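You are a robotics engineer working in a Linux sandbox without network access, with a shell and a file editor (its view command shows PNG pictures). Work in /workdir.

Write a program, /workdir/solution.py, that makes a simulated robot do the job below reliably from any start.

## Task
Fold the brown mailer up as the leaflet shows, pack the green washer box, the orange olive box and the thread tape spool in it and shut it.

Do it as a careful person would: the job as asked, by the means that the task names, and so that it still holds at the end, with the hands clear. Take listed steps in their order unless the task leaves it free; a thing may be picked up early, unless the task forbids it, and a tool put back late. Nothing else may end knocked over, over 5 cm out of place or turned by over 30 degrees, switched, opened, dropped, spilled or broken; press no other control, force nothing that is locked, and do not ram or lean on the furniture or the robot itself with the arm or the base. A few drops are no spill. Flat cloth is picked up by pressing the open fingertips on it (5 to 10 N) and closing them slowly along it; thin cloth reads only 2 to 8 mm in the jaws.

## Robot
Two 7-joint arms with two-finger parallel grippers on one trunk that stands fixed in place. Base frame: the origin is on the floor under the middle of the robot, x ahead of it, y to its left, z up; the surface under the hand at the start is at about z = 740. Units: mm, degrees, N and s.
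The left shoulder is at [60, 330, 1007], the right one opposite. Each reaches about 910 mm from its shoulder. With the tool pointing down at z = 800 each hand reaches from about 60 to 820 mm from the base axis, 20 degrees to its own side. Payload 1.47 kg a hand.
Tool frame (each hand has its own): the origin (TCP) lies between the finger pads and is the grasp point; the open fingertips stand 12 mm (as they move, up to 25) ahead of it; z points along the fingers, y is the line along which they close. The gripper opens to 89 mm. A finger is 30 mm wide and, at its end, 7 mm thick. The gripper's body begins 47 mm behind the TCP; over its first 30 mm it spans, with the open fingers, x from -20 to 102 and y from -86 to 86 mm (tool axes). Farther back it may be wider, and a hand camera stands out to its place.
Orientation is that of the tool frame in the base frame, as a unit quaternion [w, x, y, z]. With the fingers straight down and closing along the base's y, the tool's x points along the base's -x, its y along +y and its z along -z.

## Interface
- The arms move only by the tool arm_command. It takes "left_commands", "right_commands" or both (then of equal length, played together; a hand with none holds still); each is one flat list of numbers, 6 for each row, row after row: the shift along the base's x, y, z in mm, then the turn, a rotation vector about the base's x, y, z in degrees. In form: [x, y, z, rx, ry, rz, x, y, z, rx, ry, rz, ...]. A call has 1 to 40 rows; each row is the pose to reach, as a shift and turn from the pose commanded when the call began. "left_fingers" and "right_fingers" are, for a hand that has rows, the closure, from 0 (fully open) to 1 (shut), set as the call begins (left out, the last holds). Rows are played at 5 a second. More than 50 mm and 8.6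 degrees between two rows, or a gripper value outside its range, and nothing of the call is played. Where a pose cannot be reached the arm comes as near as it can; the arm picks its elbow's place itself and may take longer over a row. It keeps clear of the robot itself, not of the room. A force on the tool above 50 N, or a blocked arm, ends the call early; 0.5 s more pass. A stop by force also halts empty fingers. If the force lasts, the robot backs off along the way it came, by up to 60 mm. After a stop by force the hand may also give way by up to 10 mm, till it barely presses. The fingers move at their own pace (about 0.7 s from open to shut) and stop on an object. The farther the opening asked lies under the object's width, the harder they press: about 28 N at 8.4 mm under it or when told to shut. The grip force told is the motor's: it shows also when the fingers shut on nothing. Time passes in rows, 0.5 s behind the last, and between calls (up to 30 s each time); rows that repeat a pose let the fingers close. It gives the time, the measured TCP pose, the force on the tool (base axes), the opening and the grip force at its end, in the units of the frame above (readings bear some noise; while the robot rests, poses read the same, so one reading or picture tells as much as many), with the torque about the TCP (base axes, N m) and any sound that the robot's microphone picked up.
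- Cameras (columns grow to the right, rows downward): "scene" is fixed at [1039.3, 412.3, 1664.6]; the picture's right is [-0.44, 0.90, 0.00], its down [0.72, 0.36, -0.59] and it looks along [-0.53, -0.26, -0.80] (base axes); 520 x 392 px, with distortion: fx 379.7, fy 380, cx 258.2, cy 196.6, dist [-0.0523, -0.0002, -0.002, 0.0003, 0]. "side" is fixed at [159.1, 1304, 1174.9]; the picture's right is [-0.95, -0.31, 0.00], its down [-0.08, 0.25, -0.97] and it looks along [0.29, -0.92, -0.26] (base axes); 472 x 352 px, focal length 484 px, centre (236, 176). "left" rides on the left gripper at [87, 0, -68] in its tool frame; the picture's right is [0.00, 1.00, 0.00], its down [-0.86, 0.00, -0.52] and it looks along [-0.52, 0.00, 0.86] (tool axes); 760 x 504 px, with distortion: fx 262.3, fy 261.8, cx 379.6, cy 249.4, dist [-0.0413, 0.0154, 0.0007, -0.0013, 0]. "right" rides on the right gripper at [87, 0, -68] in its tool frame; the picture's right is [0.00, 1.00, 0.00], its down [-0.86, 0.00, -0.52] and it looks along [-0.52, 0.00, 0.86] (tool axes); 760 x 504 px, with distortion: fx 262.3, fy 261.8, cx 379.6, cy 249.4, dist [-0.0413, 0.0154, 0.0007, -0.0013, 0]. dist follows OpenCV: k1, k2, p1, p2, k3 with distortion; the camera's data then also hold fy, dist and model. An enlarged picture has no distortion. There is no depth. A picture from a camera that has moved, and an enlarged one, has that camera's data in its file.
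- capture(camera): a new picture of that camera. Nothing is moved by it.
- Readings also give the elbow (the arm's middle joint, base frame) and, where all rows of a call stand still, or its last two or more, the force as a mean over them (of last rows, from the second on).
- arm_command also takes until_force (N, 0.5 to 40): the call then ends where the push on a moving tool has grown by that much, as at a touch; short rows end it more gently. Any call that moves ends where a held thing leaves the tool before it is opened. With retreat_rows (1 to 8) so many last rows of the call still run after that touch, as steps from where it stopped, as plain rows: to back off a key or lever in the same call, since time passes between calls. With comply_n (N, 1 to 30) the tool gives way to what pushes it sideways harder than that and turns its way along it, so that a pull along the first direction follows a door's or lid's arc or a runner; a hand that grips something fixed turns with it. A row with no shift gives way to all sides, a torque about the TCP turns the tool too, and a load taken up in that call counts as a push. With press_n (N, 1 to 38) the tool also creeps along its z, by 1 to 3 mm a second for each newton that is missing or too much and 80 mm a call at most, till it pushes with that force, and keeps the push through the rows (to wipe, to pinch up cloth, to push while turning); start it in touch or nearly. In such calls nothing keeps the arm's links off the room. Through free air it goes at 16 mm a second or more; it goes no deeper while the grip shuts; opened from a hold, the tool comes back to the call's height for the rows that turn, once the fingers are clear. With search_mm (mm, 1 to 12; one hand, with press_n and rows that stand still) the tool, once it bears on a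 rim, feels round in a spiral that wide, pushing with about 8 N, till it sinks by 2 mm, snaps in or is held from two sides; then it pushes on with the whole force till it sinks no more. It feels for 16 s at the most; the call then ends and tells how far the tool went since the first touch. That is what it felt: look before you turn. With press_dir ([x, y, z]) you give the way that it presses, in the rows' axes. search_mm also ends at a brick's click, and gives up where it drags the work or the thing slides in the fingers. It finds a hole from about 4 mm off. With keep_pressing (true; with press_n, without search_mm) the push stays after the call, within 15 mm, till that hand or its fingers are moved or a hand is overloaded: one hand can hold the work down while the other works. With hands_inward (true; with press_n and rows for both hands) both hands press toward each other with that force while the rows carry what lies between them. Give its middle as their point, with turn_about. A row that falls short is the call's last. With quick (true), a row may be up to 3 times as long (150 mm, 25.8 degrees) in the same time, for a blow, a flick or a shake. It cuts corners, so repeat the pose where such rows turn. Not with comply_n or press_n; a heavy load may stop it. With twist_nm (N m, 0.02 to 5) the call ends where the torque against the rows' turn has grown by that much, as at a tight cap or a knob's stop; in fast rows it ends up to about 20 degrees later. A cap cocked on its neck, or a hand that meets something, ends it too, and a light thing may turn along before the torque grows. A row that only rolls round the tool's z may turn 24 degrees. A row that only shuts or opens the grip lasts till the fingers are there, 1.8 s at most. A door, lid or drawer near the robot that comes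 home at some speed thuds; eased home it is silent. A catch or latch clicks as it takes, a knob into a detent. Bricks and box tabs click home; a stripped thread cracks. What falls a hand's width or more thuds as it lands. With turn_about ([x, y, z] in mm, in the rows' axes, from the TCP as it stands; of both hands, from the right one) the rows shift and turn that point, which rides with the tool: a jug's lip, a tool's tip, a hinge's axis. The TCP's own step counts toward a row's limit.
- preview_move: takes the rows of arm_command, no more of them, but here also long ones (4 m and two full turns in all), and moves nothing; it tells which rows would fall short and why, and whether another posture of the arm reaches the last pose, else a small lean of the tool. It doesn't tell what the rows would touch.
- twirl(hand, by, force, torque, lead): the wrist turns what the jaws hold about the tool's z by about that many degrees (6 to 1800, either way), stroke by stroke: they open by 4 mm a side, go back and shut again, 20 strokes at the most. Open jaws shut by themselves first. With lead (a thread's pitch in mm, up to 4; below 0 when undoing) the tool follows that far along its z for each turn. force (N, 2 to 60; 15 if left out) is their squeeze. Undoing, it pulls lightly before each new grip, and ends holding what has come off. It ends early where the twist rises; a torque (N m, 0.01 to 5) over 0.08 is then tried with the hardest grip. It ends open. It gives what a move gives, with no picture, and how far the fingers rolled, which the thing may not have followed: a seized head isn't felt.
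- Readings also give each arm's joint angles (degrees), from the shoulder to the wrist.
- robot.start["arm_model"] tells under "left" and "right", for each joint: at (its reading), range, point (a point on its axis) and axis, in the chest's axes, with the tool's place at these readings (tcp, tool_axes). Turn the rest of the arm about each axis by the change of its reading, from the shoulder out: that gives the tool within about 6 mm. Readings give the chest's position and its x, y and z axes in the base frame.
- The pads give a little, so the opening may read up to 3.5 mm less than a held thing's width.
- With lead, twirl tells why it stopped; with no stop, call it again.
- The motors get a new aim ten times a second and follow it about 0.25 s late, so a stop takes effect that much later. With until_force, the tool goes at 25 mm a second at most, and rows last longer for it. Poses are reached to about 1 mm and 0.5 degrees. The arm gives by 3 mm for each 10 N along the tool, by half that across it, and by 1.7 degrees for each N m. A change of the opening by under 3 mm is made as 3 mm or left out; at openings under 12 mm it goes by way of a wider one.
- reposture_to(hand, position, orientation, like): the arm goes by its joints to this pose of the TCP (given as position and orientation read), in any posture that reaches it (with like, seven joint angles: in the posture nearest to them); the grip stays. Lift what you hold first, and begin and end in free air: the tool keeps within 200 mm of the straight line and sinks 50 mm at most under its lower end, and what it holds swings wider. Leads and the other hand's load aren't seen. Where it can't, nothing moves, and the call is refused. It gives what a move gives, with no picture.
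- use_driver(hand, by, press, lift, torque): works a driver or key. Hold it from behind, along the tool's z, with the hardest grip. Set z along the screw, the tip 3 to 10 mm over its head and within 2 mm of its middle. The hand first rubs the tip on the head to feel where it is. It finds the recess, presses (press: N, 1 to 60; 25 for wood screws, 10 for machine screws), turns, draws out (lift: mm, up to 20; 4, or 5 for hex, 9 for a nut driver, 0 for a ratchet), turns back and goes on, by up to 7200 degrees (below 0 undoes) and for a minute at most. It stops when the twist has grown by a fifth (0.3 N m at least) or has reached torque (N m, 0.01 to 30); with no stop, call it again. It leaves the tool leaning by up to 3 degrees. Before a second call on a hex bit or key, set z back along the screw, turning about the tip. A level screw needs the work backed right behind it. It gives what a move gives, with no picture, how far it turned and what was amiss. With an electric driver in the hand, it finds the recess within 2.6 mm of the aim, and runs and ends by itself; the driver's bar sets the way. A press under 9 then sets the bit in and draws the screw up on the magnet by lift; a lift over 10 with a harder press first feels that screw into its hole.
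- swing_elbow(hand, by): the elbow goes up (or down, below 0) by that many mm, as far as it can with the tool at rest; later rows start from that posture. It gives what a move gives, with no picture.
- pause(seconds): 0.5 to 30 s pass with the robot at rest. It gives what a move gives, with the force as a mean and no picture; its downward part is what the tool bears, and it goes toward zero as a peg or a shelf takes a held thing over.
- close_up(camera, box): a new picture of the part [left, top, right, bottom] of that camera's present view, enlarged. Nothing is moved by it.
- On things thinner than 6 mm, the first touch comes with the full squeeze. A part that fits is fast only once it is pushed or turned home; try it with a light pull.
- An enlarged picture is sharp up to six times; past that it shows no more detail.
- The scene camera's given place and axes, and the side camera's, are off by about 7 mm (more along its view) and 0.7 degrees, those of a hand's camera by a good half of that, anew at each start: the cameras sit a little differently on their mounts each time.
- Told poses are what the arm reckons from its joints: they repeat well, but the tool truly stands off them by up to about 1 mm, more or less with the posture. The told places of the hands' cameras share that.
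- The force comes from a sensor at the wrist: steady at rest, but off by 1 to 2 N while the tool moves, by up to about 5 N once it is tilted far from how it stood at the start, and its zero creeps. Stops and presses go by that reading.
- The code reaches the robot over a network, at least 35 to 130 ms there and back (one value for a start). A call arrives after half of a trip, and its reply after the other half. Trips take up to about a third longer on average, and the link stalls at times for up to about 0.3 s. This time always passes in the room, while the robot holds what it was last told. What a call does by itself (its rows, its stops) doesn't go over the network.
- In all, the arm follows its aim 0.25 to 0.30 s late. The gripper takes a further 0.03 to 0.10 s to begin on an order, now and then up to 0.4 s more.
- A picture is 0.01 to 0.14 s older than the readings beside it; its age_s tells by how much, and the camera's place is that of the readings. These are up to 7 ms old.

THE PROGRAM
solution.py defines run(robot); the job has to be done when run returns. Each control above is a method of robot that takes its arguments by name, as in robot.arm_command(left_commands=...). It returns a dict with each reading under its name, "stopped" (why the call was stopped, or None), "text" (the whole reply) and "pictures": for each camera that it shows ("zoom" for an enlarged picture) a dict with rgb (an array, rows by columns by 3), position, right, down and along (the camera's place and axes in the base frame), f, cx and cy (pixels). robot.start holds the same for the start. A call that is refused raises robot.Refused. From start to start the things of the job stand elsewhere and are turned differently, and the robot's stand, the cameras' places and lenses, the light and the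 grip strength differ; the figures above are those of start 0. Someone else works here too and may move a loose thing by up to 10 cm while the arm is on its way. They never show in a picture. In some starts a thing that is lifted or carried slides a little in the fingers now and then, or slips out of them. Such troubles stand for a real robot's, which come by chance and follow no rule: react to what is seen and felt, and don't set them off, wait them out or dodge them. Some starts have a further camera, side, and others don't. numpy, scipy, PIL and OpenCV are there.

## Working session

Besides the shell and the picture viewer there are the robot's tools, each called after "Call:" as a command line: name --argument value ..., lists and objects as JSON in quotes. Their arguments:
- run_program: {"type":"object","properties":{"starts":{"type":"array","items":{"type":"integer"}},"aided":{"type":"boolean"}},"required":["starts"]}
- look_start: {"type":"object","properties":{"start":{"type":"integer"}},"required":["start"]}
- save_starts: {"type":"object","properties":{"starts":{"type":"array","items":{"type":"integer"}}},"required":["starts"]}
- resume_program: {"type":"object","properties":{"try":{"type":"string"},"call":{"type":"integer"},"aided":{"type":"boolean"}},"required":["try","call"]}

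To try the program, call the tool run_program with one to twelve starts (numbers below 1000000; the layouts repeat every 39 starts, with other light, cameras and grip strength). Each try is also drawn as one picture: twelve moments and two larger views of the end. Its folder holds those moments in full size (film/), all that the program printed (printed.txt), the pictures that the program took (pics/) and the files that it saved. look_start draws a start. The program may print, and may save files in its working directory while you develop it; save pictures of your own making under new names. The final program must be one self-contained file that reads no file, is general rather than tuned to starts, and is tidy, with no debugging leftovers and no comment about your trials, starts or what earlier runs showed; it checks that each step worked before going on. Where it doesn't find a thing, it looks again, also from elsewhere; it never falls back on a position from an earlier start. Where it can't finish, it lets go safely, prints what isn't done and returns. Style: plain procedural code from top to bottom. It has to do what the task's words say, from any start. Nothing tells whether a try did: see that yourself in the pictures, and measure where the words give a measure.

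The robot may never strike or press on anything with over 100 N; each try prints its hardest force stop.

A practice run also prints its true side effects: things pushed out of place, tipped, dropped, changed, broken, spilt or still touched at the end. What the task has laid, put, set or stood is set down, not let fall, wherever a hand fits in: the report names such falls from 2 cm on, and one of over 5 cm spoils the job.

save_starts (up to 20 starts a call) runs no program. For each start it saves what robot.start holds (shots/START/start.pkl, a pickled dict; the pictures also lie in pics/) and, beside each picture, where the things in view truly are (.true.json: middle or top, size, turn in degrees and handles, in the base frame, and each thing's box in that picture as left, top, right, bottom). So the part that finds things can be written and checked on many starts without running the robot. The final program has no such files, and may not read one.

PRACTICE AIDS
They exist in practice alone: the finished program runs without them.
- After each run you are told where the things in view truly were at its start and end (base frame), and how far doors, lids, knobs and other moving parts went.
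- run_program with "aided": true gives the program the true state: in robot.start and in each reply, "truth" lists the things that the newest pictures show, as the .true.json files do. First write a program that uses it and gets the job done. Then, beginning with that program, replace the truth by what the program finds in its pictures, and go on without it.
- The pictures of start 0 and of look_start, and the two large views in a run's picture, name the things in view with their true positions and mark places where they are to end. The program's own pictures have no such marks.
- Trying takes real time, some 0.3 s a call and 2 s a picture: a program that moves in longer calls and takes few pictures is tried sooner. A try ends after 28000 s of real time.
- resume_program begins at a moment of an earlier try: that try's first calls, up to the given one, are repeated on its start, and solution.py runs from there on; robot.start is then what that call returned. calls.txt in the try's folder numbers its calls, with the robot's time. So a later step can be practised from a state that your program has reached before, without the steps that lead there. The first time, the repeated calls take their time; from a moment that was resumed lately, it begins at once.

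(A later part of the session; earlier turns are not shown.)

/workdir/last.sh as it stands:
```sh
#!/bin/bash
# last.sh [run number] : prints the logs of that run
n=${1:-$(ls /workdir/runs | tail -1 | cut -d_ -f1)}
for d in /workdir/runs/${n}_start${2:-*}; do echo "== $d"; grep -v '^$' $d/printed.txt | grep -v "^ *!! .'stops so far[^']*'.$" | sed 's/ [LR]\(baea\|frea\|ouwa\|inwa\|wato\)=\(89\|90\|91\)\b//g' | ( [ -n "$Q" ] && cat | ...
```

Call:
run_program --starts '[83,87,91,96,99,63,64,65]' --aided true

```text
start 83: the program ran to its end; ended at 7 s after 5 calls; force stops 0; side effects: none; picture: runs/046_start83/film.png
truly, at the start (base frame, mm): brown mailer middle [505.0, -24.0, 741.0], turned -111.0 degrees; green washer box middle [708.0, 227.0, 748.0], turned -29.0 degrees; brown mailer inside top [509.0, -26.0, 743.0], turned -111.0 degrees; orange olive box middle [455.0, 194.0, 748.0], turned 77.0 degrees; thread tape spool middle [734.0, -260.0, 748.0], turned -155.0 degrees; brown mailer right back ear middle [548.0, -164.0, 741.0], turned to 0.0 degrees (shut 90.0, open 0.0); brown mailer right wall top middle [446.0, -179.0, 741.0], turned to 0.0 degrees (shut 90.0, open 0.0); brown mailer right outer wall middle [460.0, -144.0, 741.0], turned to -0.0 degrees (shut 90.0, open 0.0); brown mailer right inner wall middle [433.0, -214.0, 741.0], turned to 0.0 degrees (shut 90.0, open 0.0); brown mailer right lid wing middle [635.0, -190.0, 741.0], turned to 0.0 degrees (shut 90.0, open 0.0); brown mailer back wall middle [591.0, -57.0, 741.0], turned to -0.0 degrees (shut 90.0, open 0.0); brown mailer right front ear middle [380.0, -100.0, 741.0], turned to -0.0 degrees (shut 90.0, open 0.0); brown mailer lid middle [674.0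, -89.0, 741.0], turned to -0.0 degrees (shut 90.0, open 0.0); brown mailer front wall middle [421.0, 8.0, 741.0], turned to 0.0 degrees (shut 90.0, open 0.0); brown mailer left front ear middle [463.0, 115.0, 741.0], turned to -0.0 degrees (shut 90.0, open 0.0); brown mailer tuck flap middle [754.0, -120.0, 741.0], turned to -0.0 degrees (shut 90.0, open 0.0)
truly, at the end (base frame, mm): brown mailer middle [505.0, -24.0, 741.0], turned -111.0 degrees; green washer box middle [708.0, 227.0, 748.0], turned -29.0 degrees; brown mailer inside top [509.0, -26.0, 743.0], turned -111.0 degrees; orange olive box middle [455.0, 194.0, 748.0], turned 77.0 degrees; thread tape spool middle [734.0, -260.0, 748.0], turned -155.0 degrees; brown mailer right back ear middle [548.0, -164.0, 741.0], turned to 0.0 degrees (shut 90.0, open 0.0); brown mailer right wall top middle [446.0, -179.0, 741.0], turned to 0.0 degrees (shut 90.0, open 0.0); brown mailer right outer wall middle [460.0, -144.0, 741.0], turned to -0.0 degrees (shut 90.0, open 0.0); brown mailer right inner wall middle [433.0, -214.0, 741.0], turned to 0.0 degrees (shut 90.0, open 0.0); brown mailer right lid wing middle [635.0, -190.0, 741.0], turned to 0.0 degrees (shut 90.0, open 0.0); brown mailer back wall middle [591.0, -57.0, 741.0], turned to -0.0 degrees (shut 90.0, open 0.0); brown mailer right front ear middle [380.0, -100.0, 741.0], turned to -0.0 degrees (shut 90.0, open 0.0); brown mailer left front ear middle [463.0, 115.0, 741.0], turned to -0.0 degrees (shut 90.0, open 0.0); brown mailer left inner wall middle [578.0, 165.0, 741.0], turned to 0.0 degrees (shut 90.0, open 0.0); brown mailer left wall top middle [565.0, 130.0, 741.0], turned to 0.0 degrees (shut 90.0, open 0.0); brown mailer left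 outer wall middle [551.0, 95.0, 741.0], turned to -0.0 degrees (shut 90.0, open 0.0)
truly, parts that move: brown mailer right back ear turns from 90 (shut) to 0 (open) degrees: 0 at the start, 0 to 0 on the way, 0 at the end; brown mailer right wall top turns from 90 (shut) to 0 (open) degrees: 0 at the start, 0 to 0 on the way, 0 at the end; brown mailer right outer wall turns from 90 (shut) to 0 (open) degrees: -0 at the start, -0 to -0 on the way, -0 at the end; brown mailer right inner wall turns from 90 (shut) to 0 (open) degrees: 0 at the start, 0 to 0 on the way, 0 at the end; brown mailer right lid wing turns from 90 (shut) to 0 (open) degrees: 0 at the start, 0 to 0 on the way, 0 at the end; brown mailer back wall turns from 90 (shut) to 0 (open) degrees: -0 at the start, -0 to -0 on the way, -0 at the end; brown mailer right front ear turns from 90 (shut) to 0 (open) degrees: -0 at the start, -0 to -0 on the way, -0 at the end; brown mailer lid turns from 90 (shut) to 0 (open) degrees: -0 at the start, -0 to -0 on the way, -0 at the end

start 87: the program ran to its end; ended at 109 s after 68 calls; force stops 0; side effects: spares mailer front is still touched; spares mailer back is still touched; picture: runs/046_start87/film.png
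truly, at the start (base frame, mm): brown mailer middle [480.0, 69.0, 741.0], turned -88.0 degrees; green washer box middle [571.0, 431.0, 748.0], turned -81.0 degrees; brown mailer inside top [484.0, 69.0, 743.0], turned -88.0 degrees; orange olive box middle [678.0, 301.0, 748.0], turned 98.0 degrees; thread tape spool middle [603.0, -138.0, 748.0], turned -133.0 degrees; brown mailer right outer wall middle [485.0, -59.0, 741.0], turned to -0.0 degrees (shut 90.0, open 0.0); brown mailer right wall top middle [486.0, -97.0, 741.0], turned to 0.0 degrees (shut 90.0, open 0.0); brown mailer right front ear middle [395.0, -50.0, 741.0], turned to -0.0 degrees (shut 90.0, open 0.0); brown mailer right inner wall middle [488.0, -134.0, 741.0], turned to 0.0 degrees (shut 90.0, open 0.0); brown mailer right back ear middle [574.0, -43.0, 741.0], turned to 0.0 degrees (shut 90.0, open 0.0); brown mailer front wall middle [390.0, 65.0, 741.0], turned to 0.0 degrees (shut 90.0, open 0.0); brown mailer back wall middle [571.0, 72.0, 741.0], turned to -0.0 degrees (shut 90.0, open 0.0); brown mailer right lid wing middle [664.0, -32.0, 741.0], turned to 0.0 degrees (shut 90.0, open 0.0); brown mailer left inner wall middle [473.0, 272.0, 741.0], turned to 0.0 degrees (shut 90.0, open 0.0); brown mailer lid middle [661.0, 75.0, 741.0], turned to -0.0 degrees (shut 90.0, open 0.0); brown mailer left front ear middle [387.0, 181.0, 741.0], turned to -0.0 degrees (shut 90.0, open 0.0)
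truly, at the end (base frame, mm): brown mailer middle [483.0, 15.0, 798.0], turned -87.0 degrees; green washer box middle [571.0, 431.0, 748.0], turned -81.0 degrees; brown mailer inside top [485.0, 15.0, 794.0], turned -87.0 degrees; orange olive box middle [678.0, 301.0, 748.0], turned 98.0 degrees; thread tape spool middle [680.0, -235.0, 748.0], turned -133.0 degrees; brown mailer front wall middle [481.0, 15.0, 889.0], turned to -0.6 degrees (shut 90.0, open 0.0); brown mailer back wall middle [519.0, 17.0, 741.0], turned to 89.0 degrees (shut 90.0, open 0.0); brown mailer left back ear middle [512.0, 132.0, 742.0], turned to 0.3 degrees (shut 90.0, open 0.0); brown mailer right front ear middle [487.0, -100.0, 888.0], turned to 0.0 degrees (shut 90.0, open 0.0); brown mailer lid middle [608.0, 21.0, 742.0], turned to 0.6 degrees (shut 90.0, open 0.0); brown mailer left outer wall middle [478.0, 143.0, 798.0], turned to 0.8 degrees (shut 90.0, open 0.0); brown mailer left lid wing middle [603.0, 128.0, 742.0], turned to 0.4 degrees (shut 90.0, open 0.0); brown mailer left wall top middle [477.0, 181.0, 798.0], turned to 0.0 degrees (shut 90.0, open 0.0); brown mailer left front ear middle [476.0, 130.0, 888.0], turned to 0.0 degrees (shut 90.0, open 0.0); brown mailer right outer wall middle [489.0, -113.0, 798.0], turned to 0.2 degrees (shut 90.0, open 0.0); brown mailer right back ear middle [523.0, -98.0, 742.0], turned to 0.1 degrees (shut 90.0, open 0.0)
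truly, parts that move: brown mailer right outer wall turns from 90 (shut) to 0 (open) degrees: -0 at the start, -0 to 0.2 on the way, 0.2 at the end; brown mailer right wall top turns from 90 (shut) to 0 (open) degrees: 0 at the start, 0 to 0 on the way, 0 at the end; brown mailer right front ear turns from 90 (shut) to 0 (open) degrees: -0 at the start, -0.1 to -0 on the way, 0 at the end; brown mailer right inner wall turns from 90 (shut) to 0 (open) degrees: 0 at the start, 0 to 0 on the way, -0 at the end; brown mailer right back ear turns from 90 (shut) to 0 (open) degrees: 0 at the start, 0 to 0.1 on the way, 0.1 at the end; brown mailer front wall turns from 90 (shut) to 0 (open) degrees: 0 at the start, -1.2 to 6.6 on the way, -0.6 at the end; brown mailer back wall turns from 90 (shut) to 0 (open) degrees: -0 at the start, -0 to 89 on the way, 89 at the end; brown mailer right lid wing turns from 90 (shut) to 0 (open) degrees: 0 at the start, 0 to 0.1 on the way, 0.1 at the end

start 91: the program ran to its end; ended at 730 s after 377 calls; force stops 0; side effects: none; picture: runs/046_start91/film.png
truly, at the start (base frame, mm): brown mailer middle [546.0, -107.0, 741.0], turned -98.0 degrees; green washer box middle [506.0, 193.0, 748.0], turned 143.0 degrees; brown mailer inside top [550.0, -107.0, 743.0], turned -98.0 degrees; orange olive box middle [581.0, 385.0, 748.0], turned -18.0 degrees; thread tape spool middle [639.0, -365.0, 748.0], turned -156.0 degrees; brown mailer right front ear middle [441.0, -209.0, 741.0], turned to -0.0 degrees (shut 90.0, open 0.0); brown mailer front wall middle [456.0, -94.0, 741.0], turned to 0.0 degrees (shut 90.0, open 0.0); brown mailer right outer wall middle [528.0, -234.0, 741.0], turned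 to -0.0 degrees (shut 90.0, open 0.0); brown mailer right wall top middle [523.0, -271.0, 741.0], turned to 0.0 degrees (shut 90.0, open 0.0); brown mailer right inner wall middle [518.0, -308.0, 741.0], turned to 0.0 degrees (shut 90.0, open 0.0); brown mailer left inner wall middle [573.0, 95.0, 741.0], turned to 0.0 degrees (shut 90.0, open 0.0); brown mailer left front ear middle [473.0, 19.0, 741.0], turned to -0.0 degrees (shut 90.0, open 0.0); brown mailer left wall top middle [568.0, 58.0, 741.0], turned to 0.0 degrees (shut 90.0, open 0.0); brown mailer right back ear middle [619.0, -233.0, 741.0], turned to 0.0 degrees (shut 90.0, open 0.0); brown mailer left outer wall middle [563.0, 20.0, 741.0], turned to -0.0 degrees (shut 90.0, open 0.0); brown mailer back wall middle [636.0, -119.0, 741.0], turned to -0.0 degrees (shut 90.0, open 0.0)
truly, at the end (base frame, mm): brown mailer middle [436.0, -14.0, 741.0], turned -92.0 degrees; green washer box middle [466.0, -27.0, 751.0], turned 89.0 degrees; brown mailer inside top [440.0, -14.0, 743.0], turned -92.0 degrees; orange olive box middle [424.0, 33.0, 751.0], turned 178.0 degrees; thread tape spool middle [419.0, -36.0, 751.0], turned -65.0 degrees; brown mailer left wall top middle [440.0, 76.0, 811.0], turned to 88.3 degrees (shut 90.0, open 0.0); brown mailer left outer wall middle [440.0, 80.0, 776.0], turned to 89.6 degrees (shut 90.0, open 0.0); brown mailer left lid wing middle [441.0, 68.0, 783.0], turned to 90.8 degrees (shut 90.0, open 0.0); brown mailer left front ear middle [408.0, 77.0, 775.0], turned to 89.5 degrees (shut 90.0, open 0.0); brown mailer left inner wall middle [440.0, 72.0, 777.0], turned to 91.1 degrees (shut 90.0, open 0.0); brown mailer right wall top middle [432.0, -104.0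, 811.0], turned to 88.4 degrees (shut 90.0, open 0.0); brown mailer left back ear middle [471.0, 75.0, 774.0], turned to 89.5 degrees (shut 90.0, open 0.0); brown mailer right outer wall middle [432.0, -107.0, 776.0], turned to 89.6 degrees (shut 90.0, open 0.0); brown mailer right lid wing middle [434.0, -95.0, 783.0], turned to 92.9 degrees (shut 90.0, open 0.0); brown mailer right inner wall middle [433.0, -100.0, 777.0], turned to 91.0 degrees (shut 90.0, open 0.0); brown mailer right front ear middle [401.0, -103.0, 775.0], turned to 89.5 degrees (shut 90.0, open 0.0)
truly, parts that move: brown mailer right front ear turns from 90 (shut) to 0 (open) degrees: -0 at the start, -1.5 to 155.9 on the way, 89.5 at the end; brown mailer front wall turns from 90 (shut) to 0 (open) degrees: 0 at the start, -0.3 to 136.3 on the way, 89.2 at the end; brown mailer right outer wall turns from 90 (shut) to 0 (open) degrees: -0 at the start, -0.1 to 90.4 on the way, 89.6 at the end; brown mailer right wall top turns from 90 (shut) to 0 (open) degrees: 0 at the start, 0 to 99.3 on the way, 88.4 at the end; brown mailer right inner wall turns from 90 (shut) to 0 (open) degrees: 0 at the start, 0 to 109.8 on the way, 91 at the end; brown mailer left inner wall turns from 90 (shut) to 0 (open) degrees: 0 at the start, 0 to 109.4 on the way, 91.1 at the end; brown mailer left front ear turns from 90 (shut) to 0 (open) degrees: -0 at the start, -1.5 to 156.9 on the way, 89.5 at the end; brown mailer left wall top turns from 90 (shut) to 0 (open) degrees: 0 at the start, 0 to 99.6 on the way, 88.3 at the end

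start 96: the program ran to its end; ended at 735 s after 386 calls; force stops 0; side effects: none; picture: runs/046_start96/film.png
truly, at the start (base frame, mm): brown mailer middle [501.0, 13.0, 741.0], turned -100.0 degrees; green washer box middle [463.0, 330.0, 748.0], turned -95.0 degrees; brown mailer inside top [505.0, 12.0, 743.0], turned -100.0 degrees; orange olive box middle [660.0, 239.0, 748.0], turned 58.0 degrees; thread tape spool middle [541.0, -308.0, 748.0], turned 62.0 degrees; brown mailer right front ear middle [392.0, -85.0, 741.0], turned to -0.0 degrees (shut 90.0, open 0.0); brown mailer right outer wall middle [478.0, -113.0, 741.0], turned to -0.0 degrees (shut 90.0, open 0.0); brown mailer left front ear middle [433.0, 142.0, 741.0], turned to -0.0 degrees (shut 90.0, open 0.0); brown mailer right wall top middle [471.0, -151.0, 741.0], turned to 0.0 degrees (shut 90.0, open 0.0); brown mailer front wall middle [411.0, 29.0, 741.0], turned to 0.0 degrees (shut 90.0, open 0.0); brown mailer right inner wall middle [465.0, -187.0, 741.0], turned to 0.0 degrees (shut 90.0, open 0.0); brown mailer left wall top middle [530.0, 176.0, 741.0], turned to 0.0 degrees (shut 90.0, open 0.0); brown mailer left inner wall middle [536.0, 213.0, 741.0], turned to 0.0 degrees (shut 90.0, open 0.0); brown mailer left outer wall middle [523.0, 139.0, 741.0], turned to -0.0 degrees (shut 90.0, open 0.0); brown mailer right back ear middle [569.0, -116.0, 741.0], turned to 0.0 degrees (shut 90.0, open 0.0); brown mailer back wall middle [590.0, -3.0, 741.0], turned to -0.0 degrees (shut 90.0, open 0.0)
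truly, at the end (base frame, mm): brown mailer middle [437.0, -14.0, 741.0], turned -93.0 degrees; green washer box middle [469.0, -27.0, 751.0], turned 84.0 degrees; brown mailer inside top [441.0, -15.0, 743.0], turned -93.0 degrees; orange olive box middle [426.0, 31.0, 751.0], turned -3.0 degrees; thread tape spool middle [419.0, -37.0, 751.0], turned 147.0 degrees; brown mailer left wall top middle [442.0, 76.0, 811.0], turned to 89.1 degrees (shut 90.0, open 0.0); brown mailer left outer wall middle [442.0, 79.0, 776.0], turned to 89.6 degrees (shut 90.0, open 0.0); brown mailer left lid wing middle [443.0, 67.0, 784.0], turned to 90.1 degrees (shut 90.0, open 0.0); brown mailer left front ear middle [410.0, 77.0, 775.0], turned to 89.5 degrees (shut 90.0, open 0.0); brown mailer left inner wall middle [441.0, 72.0, 777.0], turned to 90.3 degrees (shut 90.0, open 0.0); brown mailer right wall top middle [433.0, -105.0, 811.0], turned to 88.3 degrees (shut 90.0, open 0.0); brown mailer left back ear middle [472.0, 74.0, 774.0], turned to 89.5 degrees (shut 90.0, open 0.0); brown mailer right lid wing middle [435.0, -95.0, 784.0], turned to 92.8 degrees (shut 90.0, open 0.0); brown mailer right outer wall middle [433.0, -108.0, 776.0], turned to 89.6 degrees (shut 90.0, open 0.0); brown mailer right front ear middle [402.0, -103.0, 775.0], turned to 89.5 degrees (shut 90.0, open 0.0); brown mailer right inner wall middle [433.0, -101.0, 777.0], turned to 91.1 degrees (shut 90.0, open 0.0)
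truly, parts that move: brown mailer right front ear turns from 90 (shut) to 0 (open) degrees: -0 at the start, -1.4 to 155.3 on the way, 89.5 at the end; brown mailer right outer wall turns from 90 (shut) to 0 (open) degrees: -0 at the start, -0.3 to 90.4 on the way, 89.6 at the end; brown mailer left front ear turns from 90 (shut) to 0 (open) degrees: -0 at the start, -1.4 to 153.5 on the way, 89.5 at the end; brown mailer right wall top turns from 90 (shut) to 0 (open) degrees: 0 at the start, 0 to 99.3 on the way, 88.3 at the end; brown mailer front wall turns from 90 (shut) to 0 (open) degrees: 0 at the start, 0 to 136.2 on the way, 89.4 at the end; brown mailer right inner wall turns from 90 (shut) to 0 (open) degrees: 0 at the start, 0 to 110 on the way, 91.1 at the end; brown mailer left wall top turns from 90 (shut) to 0 (open) degrees: 0 at the start, 0 to 99.5 on the way, 89.1 at the end; brown mailer left inner wall turns from 90 (shut) to 0 (open) degrees: 0 at the start, 0 to 107.4 on the way, 90.3 at the end

start 99: the program ran to its end; ended at 737 s after 390 calls; force stops 0; side effects: none; picture: runs/046_start99/film.png
truly, at the start (base frame, mm): brown mailer middle [667.0, 11.0, 741.0], turned 123.0 degrees; green washer box middle [680.0, 238.0, 748.0], turned -161.0 degrees; brown mailer inside top [663.0, 9.0, 743.0], turned 123.0 degrees; orange olive box middle [548.0, 353.0, 748.0], turned 167.0 degrees; thread tape spool middle [725.0, -322.0, 748.0], turned -111.0 degrees; brown mailer left lid wing middle [573.0, -177.0, 741.0], turned to 0.0 degrees (shut 90.0, open 0.0); brown mailer tuck flap middle [443.0, -133.0, 741.0], turned to -0.0 degrees (shut 90.0, open 0.0); brown mailer lid middle [515.0, -86.0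, 741.0], turned to -0.0 degrees (shut 90.0, open 0.0); brown mailer left back ear middle [653.0, -134.0, 741.0], turned to 0.0 degrees (shut 90.0, open 0.0); brown mailer back wall middle [590.0, -38.0, 741.0], turned to -0.0 degrees (shut 90.0, open 0.0); brown mailer right lid wing middle [457.0, 4.0, 741.0], turned to 0.0 degrees (shut 90.0, open 0.0); brown mailer right back ear middle [529.0, 59.0, 741.0], turned to 0.0 degrees (shut 90.0, open 0.0); brown mailer left outer wall middle [736.0, -97.0, 741.0], turned to -0.0 degrees (shut 90.0, open 0.0); brown mailer left wall top middle [756.0, -129.0, 741.0], turned to 0.0 degrees (shut 90.0, open 0.0); brown mailer left inner wall middle [776.0, -160.0, 741.0], turned to 0.0 degrees (shut 90.0, open 0.0); brown mailer right inner wall middle [557.0, 182.0, 741.0], turned to 0.0 degrees (shut 90.0, open 0.0)
truly, at the end (base frame, mm): brown mailer middle [439.0, -13.0, 741.0], turned -93.0 degrees; green washer box middle [466.0, -25.0, 751.0], turned 88.0 degrees; brown mailer inside top [443.0, -14.0, 743.0], turned -93.0 degrees; orange olive box middle [428.0, 33.0, 751.0], turned -1.0 degrees; thread tape spool middle [420.0, -35.0, 751.0], turned -25.0 degrees; brown mailer left wall top middle [443.0, 77.0, 811.0], turned to 88.4 degrees (shut 90.0, open 0.0); brown mailer left outer wall middle [443.0, 80.0, 776.0], turned to 89.6 degrees (shut 90.0, open 0.0); brown mailer left lid wing middle [444.0, 68.0, 784.0], turned to 91.0 degrees (shut 90.0, open 0.0); brown mailer left front ear middle [411.0, 78.0, 775.0], turned to 89.5 degrees (shut 90.0, open 0.0); brown mailer left inner wall middle [443.0, 73.0, 777.0], turned to 91.0 degrees (shut 90.0, open 0.0); brown mailer right wall top middle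 [435.0, -104.0, 811.0], turned to 88.2 degrees (shut 90.0, open 0.0); brown mailer left back ear middle [474.0, 75.0, 774.0], turned to 89.5 degrees (shut 90.0, open 0.0); brown mailer right lid wing middle [436.0, -95.0, 784.0], turned to 91.4 degrees (shut 90.0, open 0.0); brown mailer right outer wall middle [435.0, -107.0, 776.0], turned to 89.6 degrees (shut 90.0, open 0.0); brown mailer right front ear middle [403.0, -102.0, 775.0], turned to 89.5 degrees (shut 90.0, open 0.0); brown mailer right inner wall middle [435.0, -100.0, 777.0], turned to 91.2 degrees (shut 90.0, open 0.0)
truly, parts that move: brown mailer left lid wing turns from 90 (shut) to 0 (open) degrees: 0 at the start, -0.1 to 167.9 on the way, 91 at the end; brown mailer tuck flap turns from 90 (shut) to 0 (open) degrees: -0 at the start, -0.2 to 111.5 on the way, 89.7 at the end; brown mailer lid turns from 90 (shut) to 0 (open) degrees: -0 at the start, -15.9 to 90 on the way, 90 at the end; brown mailer left back ear turns from 90 (shut) to 0 (open) degrees: 0 at the start, -5 to 139.2 on the way, 89.5 at the end; brown mailer back wall turns from 90 (shut) to 0 (open) degrees: -0 at the start, -0 to 116.5 on the way, 91.1 at the end; brown mailer right lid wing turns from 90 (shut) to 0 (open) degrees: 0 at the start, -0.3 to 165.7 on the way, 91.4 at the end; brown mailer right back ear turns from 90 (shut) to 0 (open) degrees: 0 at the start, -1.2 to 141.8 on the way, 89.5 at the end; brown mailer left outer wall turns from 90 (shut) to 0 (open) degrees: -0 at the start, -0 to 90.3 on the way, 89.6 at the end

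start 63: the program ran to its end; ended at 742 s after 390 calls; force stops 0; side effects: none; picture: runs/046_start63/film.png
truly, at the start (base frame, mm): brown mailer middle [517.0, -69.0, 741.0], turned -105.0 degrees; green washer box middle [684.0, 133.0, 748.0], turned 148.0 degrees; brown mailer inside top [521.0, -70.0, 743.0], turned -105.0 degrees; orange olive box middle [603.0, 285.0, 748.0], turned -115.0 degrees; thread tape spool middle [600.0, -374.0, 748.0], turned 33.0 degrees; brown mailer left inner wall middle [569.0, 127.0, 742.0], turned to 0.0 degrees (shut 90.0, open 0.0); brown mailer left wall top middle [559.0, 91.0, 742.0], turned to 0.0 degrees (shut 90.0, open 0.0); brown mailer left front ear middle [460.0, 65.0, 741.0], turned to -0.0 degrees (shut 90.0, open 0.0); brown mailer left outer wall middle [550.0, 55.0, 742.0], turned to -0.0 degrees (shut 90.0, open 0.0); brown mailer right inner wall middle [466.0, -266.0, 741.0], turned to 0.0 degrees (shut 90.0, open 0.0); brown mailer left back ear middle [633.0, 19.0, 742.0], turned to 0.0 degrees (shut 90.0, open 0.0); brown mailer right wall top middle [475.0, -230.0, 741.0], turned to 0.0 degrees (shut 90.0, open 0.0); brown mailer right front ear middle [401.0, -158.0, 741.0], turned to -0.0 degrees (shut 90.0, open 0.0); brown mailer right outer wall middle [485.0, -193.0, 741.0], turned to -0.0 degrees (shut 90.0, open 0.0); brown mailer front wall middle [429.0, -46.0, 741.0], turned to 0.0 degrees (shut 90.0, open 0.0); brown mailer right back ear middle [575.0, -203.0, 742.0], turned to -0.0 degrees (shut 90.0, open 0.0)
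truly, at the end (base frame, mm): brown mailer middle [416.0, -1.0, 741.0], turned -90.0 degrees; green washer box middle [445.0, -10.0, 751.0], turned 91.0 degrees; brown mailer inside top [420.0, -1.0, 743.0], turned -90.0 degrees; orange olive box middle [403.0, 45.0, 751.0], turned -180.0 degrees; thread tape spool middle [400.0, -21.0, 751.0], turned 128.0 degrees; brown mailer left wall top middle [415.0, 90.0, 811.0], turned to 88.2 degrees (shut 90.0, open 0.0); brown mailer left outer wall middle [415.0, 93.0, 776.0], turned to 89.6 degrees (shut 90.0, open 0.0); brown mailer right wall top middle [416.0, -91.0, 811.0], turned to 88.6 degrees (shut 90.0, open 0.0); brown mailer left lid wing middle [417.0, 81.0, 783.0], turned to 89.8 degrees (shut 90.0, open 0.0); brown mailer left front ear middle [384.0, 89.0, 775.0], turned to 89.5 degrees (shut 90.0, open 0.0); brown mailer left inner wall middle [415.0, 86.0, 777.0], turned to 91.2 degrees (shut 90.0, open 0.0); brown mailer left back ear middle [446.0, 90.0, 774.0], turned to 89.5 degrees (shut 90.0, open 0.0); brown mailer right outer wall middle [416.0, -94.0, 776.0], turned to 89.6 degrees (shut 90.0, open 0.0); brown mailer right lid wing middle [417.0, -82.0, 783.0], turned to 92.2 degrees (shut 90.0, open 0.0); brown mailer right front ear middle [384.0, -91.0, 775.0], turned to 89.5 degrees (shut 90.0, open 0.0); brown mailer right inner wall middle [416.0, -87.0, 777.0], turned to 90.8 degrees (shut 90.0, open 0.0)
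truly, parts that move: brown mailer left inner wall turns from 90 (shut) to 0 (open) degrees: 0 at the start, 0 to 109.4 on the way, 91.2 at the end; brown mailer left wall top turns from 90 (shut) to 0 (open) degrees: 0 at the start, 0 to 99.4 on the way, 88.2 at the end; brown mailer left front ear turns from 90 (shut) to 0 (open) degrees: -0 at the start, -1.9 to 157.6 on the way, 89.5 at the end; brown mailer left outer wall turns from 90 (shut) to 0 (open) degrees: -0 at the start, -0 to 90.4 on the way, 89.6 at the end; brown mailer right inner wall turns from 90 (shut) to 0 (open) degrees: 0 at the start, 0 to 109.3 on the way, 90.8 at the end; brown mailer left back ear turns from 90 (shut) to 0 (open) degrees: 0 at the start, -5 to 141.1 on the way, 89.5 at the end; brown mailer right wall top turns from 90 (shut) to 0 (open) degrees: 0 at the start, 0 to 99.4 on the way, 88.6 at the end; brown mailer right front ear turns from 90 (shut) to 0 (open) degrees: -0 at the start, -1.9 to 158.4 on the way, 89.5 at the end

start 64: the program ran to its end; ended at 867 s after 440 calls; force stops 0; side effects: none; picture: runs/046_start64/film.png
truly, at the start (base frame, mm): brown mailer middle [492.0, 127.0, 741.0], turned -71.0 degrees; green washer box middle [467.0, 437.0, 748.0], turned -82.0 degrees; brown mailer inside top [495.0, 129.0, 743.0], turned -71.0 degrees; orange olive box middle [702.0, 371.0, 748.0], turned 143.0 degrees; thread tape spool middle [420.0, -94.0, 748.0], turned 87.0 degrees; brown mailer left inner wall middle [426.0, 320.0, 741.0], turned to 0.0 degrees (shut 90.0, open 0.0); brown mailer right wall top middle [545.0, -30.0, 741.0], turned to 0.0 degrees (shut 90.0, open 0.0); brown mailer right inner wall middle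 [557.0, -65.0, 741.0], turned to 0.0 degrees (shut 90.0, open 0.0); brown mailer right outer wall middle [533.0, 6.0, 741.0], turned to -0.0 degrees (shut 90.0, open 0.0); brown mailer left wall top middle [438.0, 284.0, 741.0], turned to 0.0 degrees (shut 90.0, open 0.0); brown mailer right front ear middle [443.0, -10.0, 741.0], turned to -0.0 degrees (shut 90.0, open 0.0); brown mailer left back ear middle [540.0, 265.0, 741.0], turned to 0.0 degrees (shut 90.0, open 0.0); brown mailer left outer wall middle [451.0, 249.0, 741.0], turned to -0.0 degrees (shut 90.0, open 0.0); brown mailer right back ear middle [613.0, 47.0, 741.0], turned to 0.0 degrees (shut 90.0, open 0.0); brown mailer left lid wing middle [628.0, 287.0, 741.0], turned to 0.0 degrees (shut 90.0, open 0.0); brown mailer front wall middle [406.0, 98.0, 741.0], turned to 0.0 degrees (shut 90.0, open 0.0)
truly, at the end (base frame, mm): brown mailer middle [415.0, -1.0, 741.0], turned -90.0 degrees; green washer box middle [447.0, -12.0, 751.0], turned 90.0 degrees; brown mailer inside top [419.0, -1.0, 743.0], turned -90.0 degrees; orange olive box middle [402.0, 43.0, 751.0], turned -2.0 degrees; thread tape spool middle [399.0, -22.0, 751.0], turned 173.0 degrees; brown mailer left wall top middle [415.0, 89.0, 811.0], turned to 87.8 degrees (shut 90.0, open 0.0); brown mailer left outer wall middle [415.0, 93.0, 776.0], turned to 89.6 degrees (shut 90.0, open 0.0); brown mailer left lid wing middle [416.0, 80.0, 784.0], turned to 92.4 degrees (shut 90.0, open 0.0); brown mailer left inner wall middle [415.0, 85.0, 777.0], turned to 91.6 degrees (shut 90.0, open 0.0); brown mailer left front ear middle [383.0, 89.0, 775.0], turned to 89.5 degrees (shut 90.0, open 0.0); brown mailer right wall top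 middle [415.0, -91.0, 811.0], turned to 88.7 degrees (shut 90.0, open 0.0); brown mailer left back ear middle [446.0, 89.0, 774.0], turned to 89.5 degrees (shut 90.0, open 0.0); brown mailer right lid wing middle [416.0, -82.0, 784.0], turned to 92.5 degrees (shut 90.0, open 0.0); brown mailer right outer wall middle [415.0, -95.0, 776.0], turned to 89.6 degrees (shut 90.0, open 0.0); brown mailer right inner wall middle [415.0, -87.0, 777.0], turned to 90.7 degrees (shut 90.0, open 0.0); brown mailer right front ear middle [383.0, -91.0, 775.0], turned to 89.5 degrees (shut 90.0, open 0.0)
truly, parts that move: brown mailer left inner wall turns from 90 (shut) to 0 (open) degrees: 0 at the start, -0.1 to 110.1 on the way, 91.6 at the end; brown mailer right wall top turns from 90 (shut) to 0 (open) degrees: 0 at the start, 0 to 99.6 on the way, 88.7 at the end; brown mailer right inner wall turns from 90 (shut) to 0 (open) degrees: 0 at the start, 0 to 108.4 on the way, 90.7 at the end; brown mailer right outer wall turns from 90 (shut) to 0 (open) degrees: -0 at the start, -0 to 90.4 on the way, 89.6 at the end; brown mailer left wall top turns from 90 (shut) to 0 (open) degrees: 0 at the start, -0.1 to 91.9 on the way, 87.8 at the end; brown mailer right front ear turns from 90 (shut) to 0 (open) degrees: -0 at the start, -1.4 to 155.1 on the way, 89.5 at the end; brown mailer left back ear turns from 90 (shut) to 0 (open) degrees: 0 at the start, -5.5 to 130.3 on the way, 89.5 at the end; brown mailer left outer wall turns from 90 (shut) to 0 (open) degrees: -0 at the start, -0 to 90.5 on the way, 89.6 at the end

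start 65: the program ran to its end; ended at 841 s after 426 calls; force stops 0; side effects: none; picture: runs/046_start65/film.png
truly, at the start (base frame, mm): brown mailer middle [441.0, 74.0, 741.0], turned -111.0 degrees; green washer box middle [415.0, 334.0, 748.0], turned 44.0 degrees; brown mailer inside top [445.0, 72.0, 743.0], turned -111.0 degrees; orange olive box middle [616.0, 353.0, 748.0], turned 157.0 degrees; thread tape spool middle [512.0, -305.0, 748.0], turned -139.0 degrees; brown mailer right back ear middle [483.0, -66.0, 741.0], turned to 0.0 degrees (shut 90.0, open 0.0); brown mailer right wall top middle [381.0, -81.0, 741.0], turned to 0.0 degrees (shut 90.0, open 0.0); brown mailer right outer wall middle [395.0, -46.0, 741.0], turned to -0.0 degrees (shut 90.0, open 0.0); brown mailer right inner wall middle [368.0, -116.0, 741.0], turned to 0.0 degrees (shut 90.0, open 0.0); brown mailer right lid wing middle [570.0, -92.0, 741.0], turned to 0.0 degrees (shut 90.0, open 0.0); brown mailer back wall middle [526.0, 41.0, 741.0], turned to -0.0 degrees (shut 90.0, open 0.0); brown mailer right front ear middle [316.0, -1.0, 741.0], turned to -0.0 degrees (shut 90.0, open 0.0); brown mailer lid middle [610.0, 8.0, 741.0], turned to -0.0 degrees (shut 90.0, open 0.0); brown mailer left inner wall middle [515.0, 263.0, 741.0], turned to 0.0 degrees (shut 90.0, open 0.0); brown mailer left front ear middle [400.0, 213.0, 741.0], turned to -0.0 degrees (shut 90.0, open 0.0); brown mailer left wall top middle [502.0, 228.0, 741.0], turned to 0.0 degrees (shut 90.0, open 0.0)
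truly, at the end (base frame, mm): brown mailer middle [413.0, -3.0, 741.0], turned -91.0 degrees; green washer box middle [432.0, 31.0, 751.0], turned -90.0 degrees; brown mailer inside top [417.0, -3.0, 743.0], turned -91.0 degrees; orange olive box middle [391.0, 44.0, 760.0], turned 0.0 degrees; thread tape spool middle [394.0, -24.0, 751.0], turned -52.0 degrees; brown mailer left wall top middle [415.0, 87.0, 811.0], turned to 88.7 degrees (shut 90.0, open 0.0); brown mailer left lid wing middle [413.0, 78.0, 790.0], turned to 91.7 degrees (shut 90.0, open 0.0); brown mailer left outer wall middle [415.0, 91.0, 776.0], turned to 89.6 degrees (shut 90.0, open 0.0); brown mailer right wall top middle [411.0, -93.0, 811.0], turned to 88.8 degrees (shut 90.0, open 0.0); brown mailer left front ear middle [383.0, 88.0, 775.0], turned to 89.5 degrees (shut 90.0, open 0.0); brown mailer left inner wall middle [415.0, 83.0, 777.0], turned to 90.7 degrees (shut 90.0, open 0.0); brown mailer left back ear middle [446.0, 86.0, 774.0], turned to 89.5 degrees (shut 90.0, open 0.0); brown mailer right lid wing middle [409.0, -84.0, 790.0], turned to 93.0 degrees (shut 90.0, open 0.0); brown mailer right outer wall middle [411.0, -96.0, 776.0], turned to 89.6 degrees (shut 90.0, open 0.0); brown mailer right inner wall middle [411.0, -89.0, 777.0], turned to 90.6 degrees (shut 90.0, open 0.0); brown mailer right front ear middle [379.0, -92.0, 775.0], turned to 89.5 degrees (shut 90.0, open 0.0)
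truly, parts that move: brown mailer right back ear turns from 90 (shut) to 0 (open) degrees: 0 at the start, -1.2 to 143.1 on the way, 89.5 at the end; brown mailer right wall top turns from 90 (shut) to 0 (open) degrees: 0 at the start, 0 to 99.5 on the way, 88.8 at the end; brown mailer right outer wall turns from 90 (shut) to 0 (open) degrees: -0 at the start, -0 to 90.4 on the way, 89.6 at the end; brown mailer right inner wall turns from 90 (shut) to 0 (open) degrees: 0 at the start, 0 to 108.7 on the way, 90.6 at the end; brown mailer right lid wing turns from 90 (shut) to 0 (open) degrees: 0 at the start, -0.3 to 168.2 on the way, 93 at the end; brown mailer back wall turns from 90 (shut) to 0 (open) degrees: -0 at the start, -0 to 116.7 on the way, 90.3 at the end; brown mailer right front ear turns from 90 (shut) to 0 (open) degrees: -0 at the start, -1.7 to 158.3 on the way, 89.5 at the end; brown mailer lid turns from 90 (shut) to 0 (open) degrees: -0 at the start, -18.7 to 83.6 on the way, 83.3 at the end
```

```bash
cd /workdir && python3 odd.py 046; ./last.sh 046 83 | tail; ./last.sh 046 87 | tail -6; ./last.sh 046 65 | sed -n '/^#green/,$p' | grep -v '^sweep\|^grip' | cut -c1-200
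```

```text
== 046_start63 DONE {'lay:grasped': 2, 'lay:pegs': 2}
== 046_start64 DONE {'lay:grasped': 1, 'lay:pegs': 2, '#left': 2, 'left:grip': 3}
== 046_start65 DONE {'lay:grasped': 1, 'lay:pegs': 1, '#left': 2, 'left:grip': 3, 'green:grasped': 2}
     lay: slip? next: @ green washer box t=31.7 | g [425 408 44] s0.65 ERR [-2. 0.] 0
     lay: g jumped [414. 335.]->[425. 408.]
     green: g jumped [424. 408.]->[402. 335.]
     green: slip? next: @ green washer box t=571.0 | g [433 38 92] s0.79 ERR [2. 3.] 2
     green: g jumped [403. 336.]->[433.  38.]
== 046_start83 ..lay {}
     lay: Traceback (most recent call last):
     lay: Traceback (most recent call last):
== 046_start87 ..raise {'lay:grasped': 1, 'lay:pegs': 1}
     raise:  !! ['right hand out of reach, approached as far as the arm can: row 9 (row 9: the arm would meet the other arm; short by 5.0 mm and 1.0 deg
     raise:  !! ['right hand out of reach, approached as far as the arm can: row 1 (row 1: the arm would meet the other arm; short by 6.0 mm and 2.0 deg
     raise: FAILED a move was cut short: out of reach
     raise: FAILED a move was cut short: out of reach
== 046_start91 DONE {'lay:grasped': 1, 'lay:pegs': 2}
     right: changed 0.080 t=384.1 | l tip 
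== 046_start96 DONE {'lay:grasped': 2, 'lay:pegs': 2}
     lay: slip? next: @ green washer box t=31.2 | g [540 322 88] s0.71 ERR [1. 0.] 1
     lay: g jumped [463. 330.]->[540. 322.]
== 046_start99 DONE {'lay:grasped': 1, 'lay:pegs': 3}
 File "solution.py", line 559, in survey
 swing_to(hand, overview_pose(hand, 500), 80)
 ~~~~~~~~^^^^^^^^^^^^^^^^^^^^^^^^^^^^^^^^^^^^
 File "solution.py", line 265, in swing_to
 show('REFUSED', hand, True)
 ~~~~^^^^^^^^^^^^^^^^^^^^^^^
 File "solution.py", line 1391, in show
 r=state['reply'];Mi=np.linalg.inv(state['mailer']);s=f"{tag} t={r['time']}"
 ~~~~~^^^^^^^^^^
KeyError: 'mailer'
gripped t=105.2 | l tip [-42. 94.4 5.6] err [0. 0.3 0.1] 0.3d F [-1. -1.8 21.7] op 63.3 | r tip [35.1 -4.5 138.6] err [0.1 -0.9 3.6] 0.2d F [1.7 -4.2 5.8] op 3.1
 !! ['right hand out of reach, approached as far as the arm can: row 9 (row 9: the arm would meet the other arm; short by 5.0 mm and 1.0 degrees)']
 !! ['right hand out of reach, approached as far as the arm can: row 1 (row 1: the arm would meet the other arm; short by 6.0 mm and 2.0 degrees)']
FAILED a move was cut short: out of reach
end t=108.5 | l tip [-42. 94.5 5.5] err [0. 0.4 0.] 0.3d F [-1.2 -1.7 21.7] op 63.3 | r tip [34.8 52.5 150.7] err [0. 0. 0.] 0.0d F [1.4 -2.3 4.3] op 2.8
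failed ANG bawa=89 ([483.0, 15.0, 798.0], -87.0, 89)
#green washer box call=264 t=522.1
@ green washer box t=534.8 | g [424 408 44] s0.82 ERR [-3. 0.] 0
grasped t=544.1 | l tip [-407.3 10.5 9.7] err [0.1 2.7 5.7] 0.9d F [0.3 -0.6 12.5] op 16.0
@ green washer box t=550.2 | g [402 335 48] s0.76 ERR [-3. 0.] 1
@ green washer box t=554.5 | g [403 336 46] s0.81 ERR [-2. 1.] -1
grasped t=559.5 | l tip [-335. -13. 8.7] err [-0.2 -0.1 -0.1] 0.1d F [-0.3 0.3 0.2] op 61.9
@ mailer t=564.5 match 0.94 [416.5 0.5 -90.] ERR [-0.2 0.9 0.1] li=-20
 !! ['stopped in row 13 (left hand): the held thing left the tool; the commanded pose is now the measured one']
@ green washer box t=571.0 | g [433 38 92] s0.79 ERR [2. 3.] 2
green ANG bawa=89 frwa=89 li=-18 ([417.0, 0.0, 741.0], -90.0, 0)
#orange olive box call=294 t=571.0
@ orange olive box t=580.0 | o [613 353 -22] s0.72 ERR [-3. 0.] 1
grasped t=585.5 | l tip [-352.7 196.3 2.7] err [-0.1 0.1 -0.3] 0.3d F [-0.3 0.2 0.4] op 42.0
@ mailer t=592.2 match 0.95 [416.6 0.5 -90.] ERR [-0.1 0.9 0.2] li=-20
set down t=600.9 | l tip [-44.1 -14.3 29.4] err [-0.9 -0.9 0.6] 0.0d F [-0.5 0.4 0.5] op 42.0
orange ANG bawa=89 frwa=89 li=-18 ([417.0, -1.0, 741.0], -90.0, 0)
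#thread tape spool call=313 t=604.0
@ thread tape spool t=621.2 | t [512 -305 76] s0.72 ERR [0. 0.] 0
grasped t=627.0 | r tip [305.8 95.5 3.3] err [0.3 -0.1 0.3] 0.2d F [-0.2 -0.1 0.7] op 51.7
@ mailer t=632.1 match 0.95 [417.3 0.8 -90.] ERR [0.3 1.5 0.] li=-20
set down t=641.8 | r tip [23. -18.1 14.3] err [0.1 -0. 0.] 0.6d F [0.3 0.3 0.2] op 51.7
thread ANG bawa=89 frwa=89 li=-18 ([417.0, 0.0, 741.0], -90.0, 0)
#close call=333 t=644.9
@ mailer t=648.5 match 0.94 [417.6 0.8 -90.] ERR [0.2 0.9 0.2] li=-20/-18
@ mailer t=652.7 match 0.95 [417.6 0.9 -90.] ERR [0.2 1.2 0.2] li=-20/-18
#tuck call=341 t=658.8
@ mailer t=682.4 match 0.95 [415.2 1.4 -89.8] ERR [0.5 1.4 0.2] li=-20/-18
hem t=704.4 | l tip [-42. 47.5 123.6] err [0.1 0.3 -0.3] 0.3d F [1.5 0.9 -0.] op 12.0
sticks 0.000 t=716.6 | l tip [-81.8 -9.8 264.1] err [0.2 0.1 -0.3] 0.2d F [-0.3 0.3 -0.] op 80.0
#wing2 call=375 t=731.7
@ mailer t=738.9 match 0.98 [415.1 0.7 -89.8] ERR [-0.2 1.6 0.2] li=-5/-5
hem t=761.3 | r tip [41.6 47.6 123.8] err [-0.4 0.4 -0.2] 0.2d F [-4.2 1.8 -1.8] op 13.7
sticks 0.000 t=773.5 | r tip [81.8 -10.2 264.8] err [-0.2 -0.2 0.5] 0.2d F [-0.2 0.1 -0.2] op 79.6
wings ANG frwa=90 Lliwi=92 li=-6 Rliwi=93 tufl=56 ([415.0, -1.0, 741.0], -90.0, 0)
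#shut call=397 t=778.8
@ mailer t=794.8 match 0.96 [415.4 -0.2 -89.7] ERR [0. 1.2 0.1] li=-6/-6 tufl=116/56
nulled t=805.8 | l tip [-101. -8.2 66.2] err [2.4 5.8 14.9] 1.7d F [-0.7 -2.1 26.] op 52.4
rim t=806.8 | l tip [-101. -8.2 66.2] err [0. 0. 0.] 0.0d F [-0.7 -2.6 26.4] op 52.4
 !! ['stopped in row 7 (right hand): the held thing left the tool; the commanded pose is now the measured one']
tucked t=825.4 | l tip [-101.3 -8.1 65.4] err [-0.2 0. -0.9] 0.3d F [-1.3 -2.4 25.4] op 52.8 | r tip [42. -32.6 88.] err [0.1 -0.4 0.4] 0.4d F [-0.5 -0.3 2.2] op 40.5
tucked ANG frwa=90 Lliwi=92 li=66 Rliwi=93 tufl=112 ([413.0, -3.0, 741.0], -92.0, 0)
shut t=831.8 | l tip [-101.3 -8. 65.3] err [-0.2 0.1 -1.] 0.3d F [-1. -2. 24.8] op 52.8 | r tip [41.4 -41.6 64.] err [-0.5 1.8 6.8] 1.1d F [0.9 0.1 12.5] op 64.0
 !! ['stopped in row 4 (left hand): the held thing left the tool; the commanded pose is now the measured one']
lid 90 t=840.7 | r tip [197.3 -14.7 225.] err [0.1 0.3 0.3] 0.2d F [-0.6 -0.4 -0.3] op 80.0
end ANG Lliwi=92 Rliwi=93 ([413.0, -3.0, 741.0], -91.0, 0)
DONE
```

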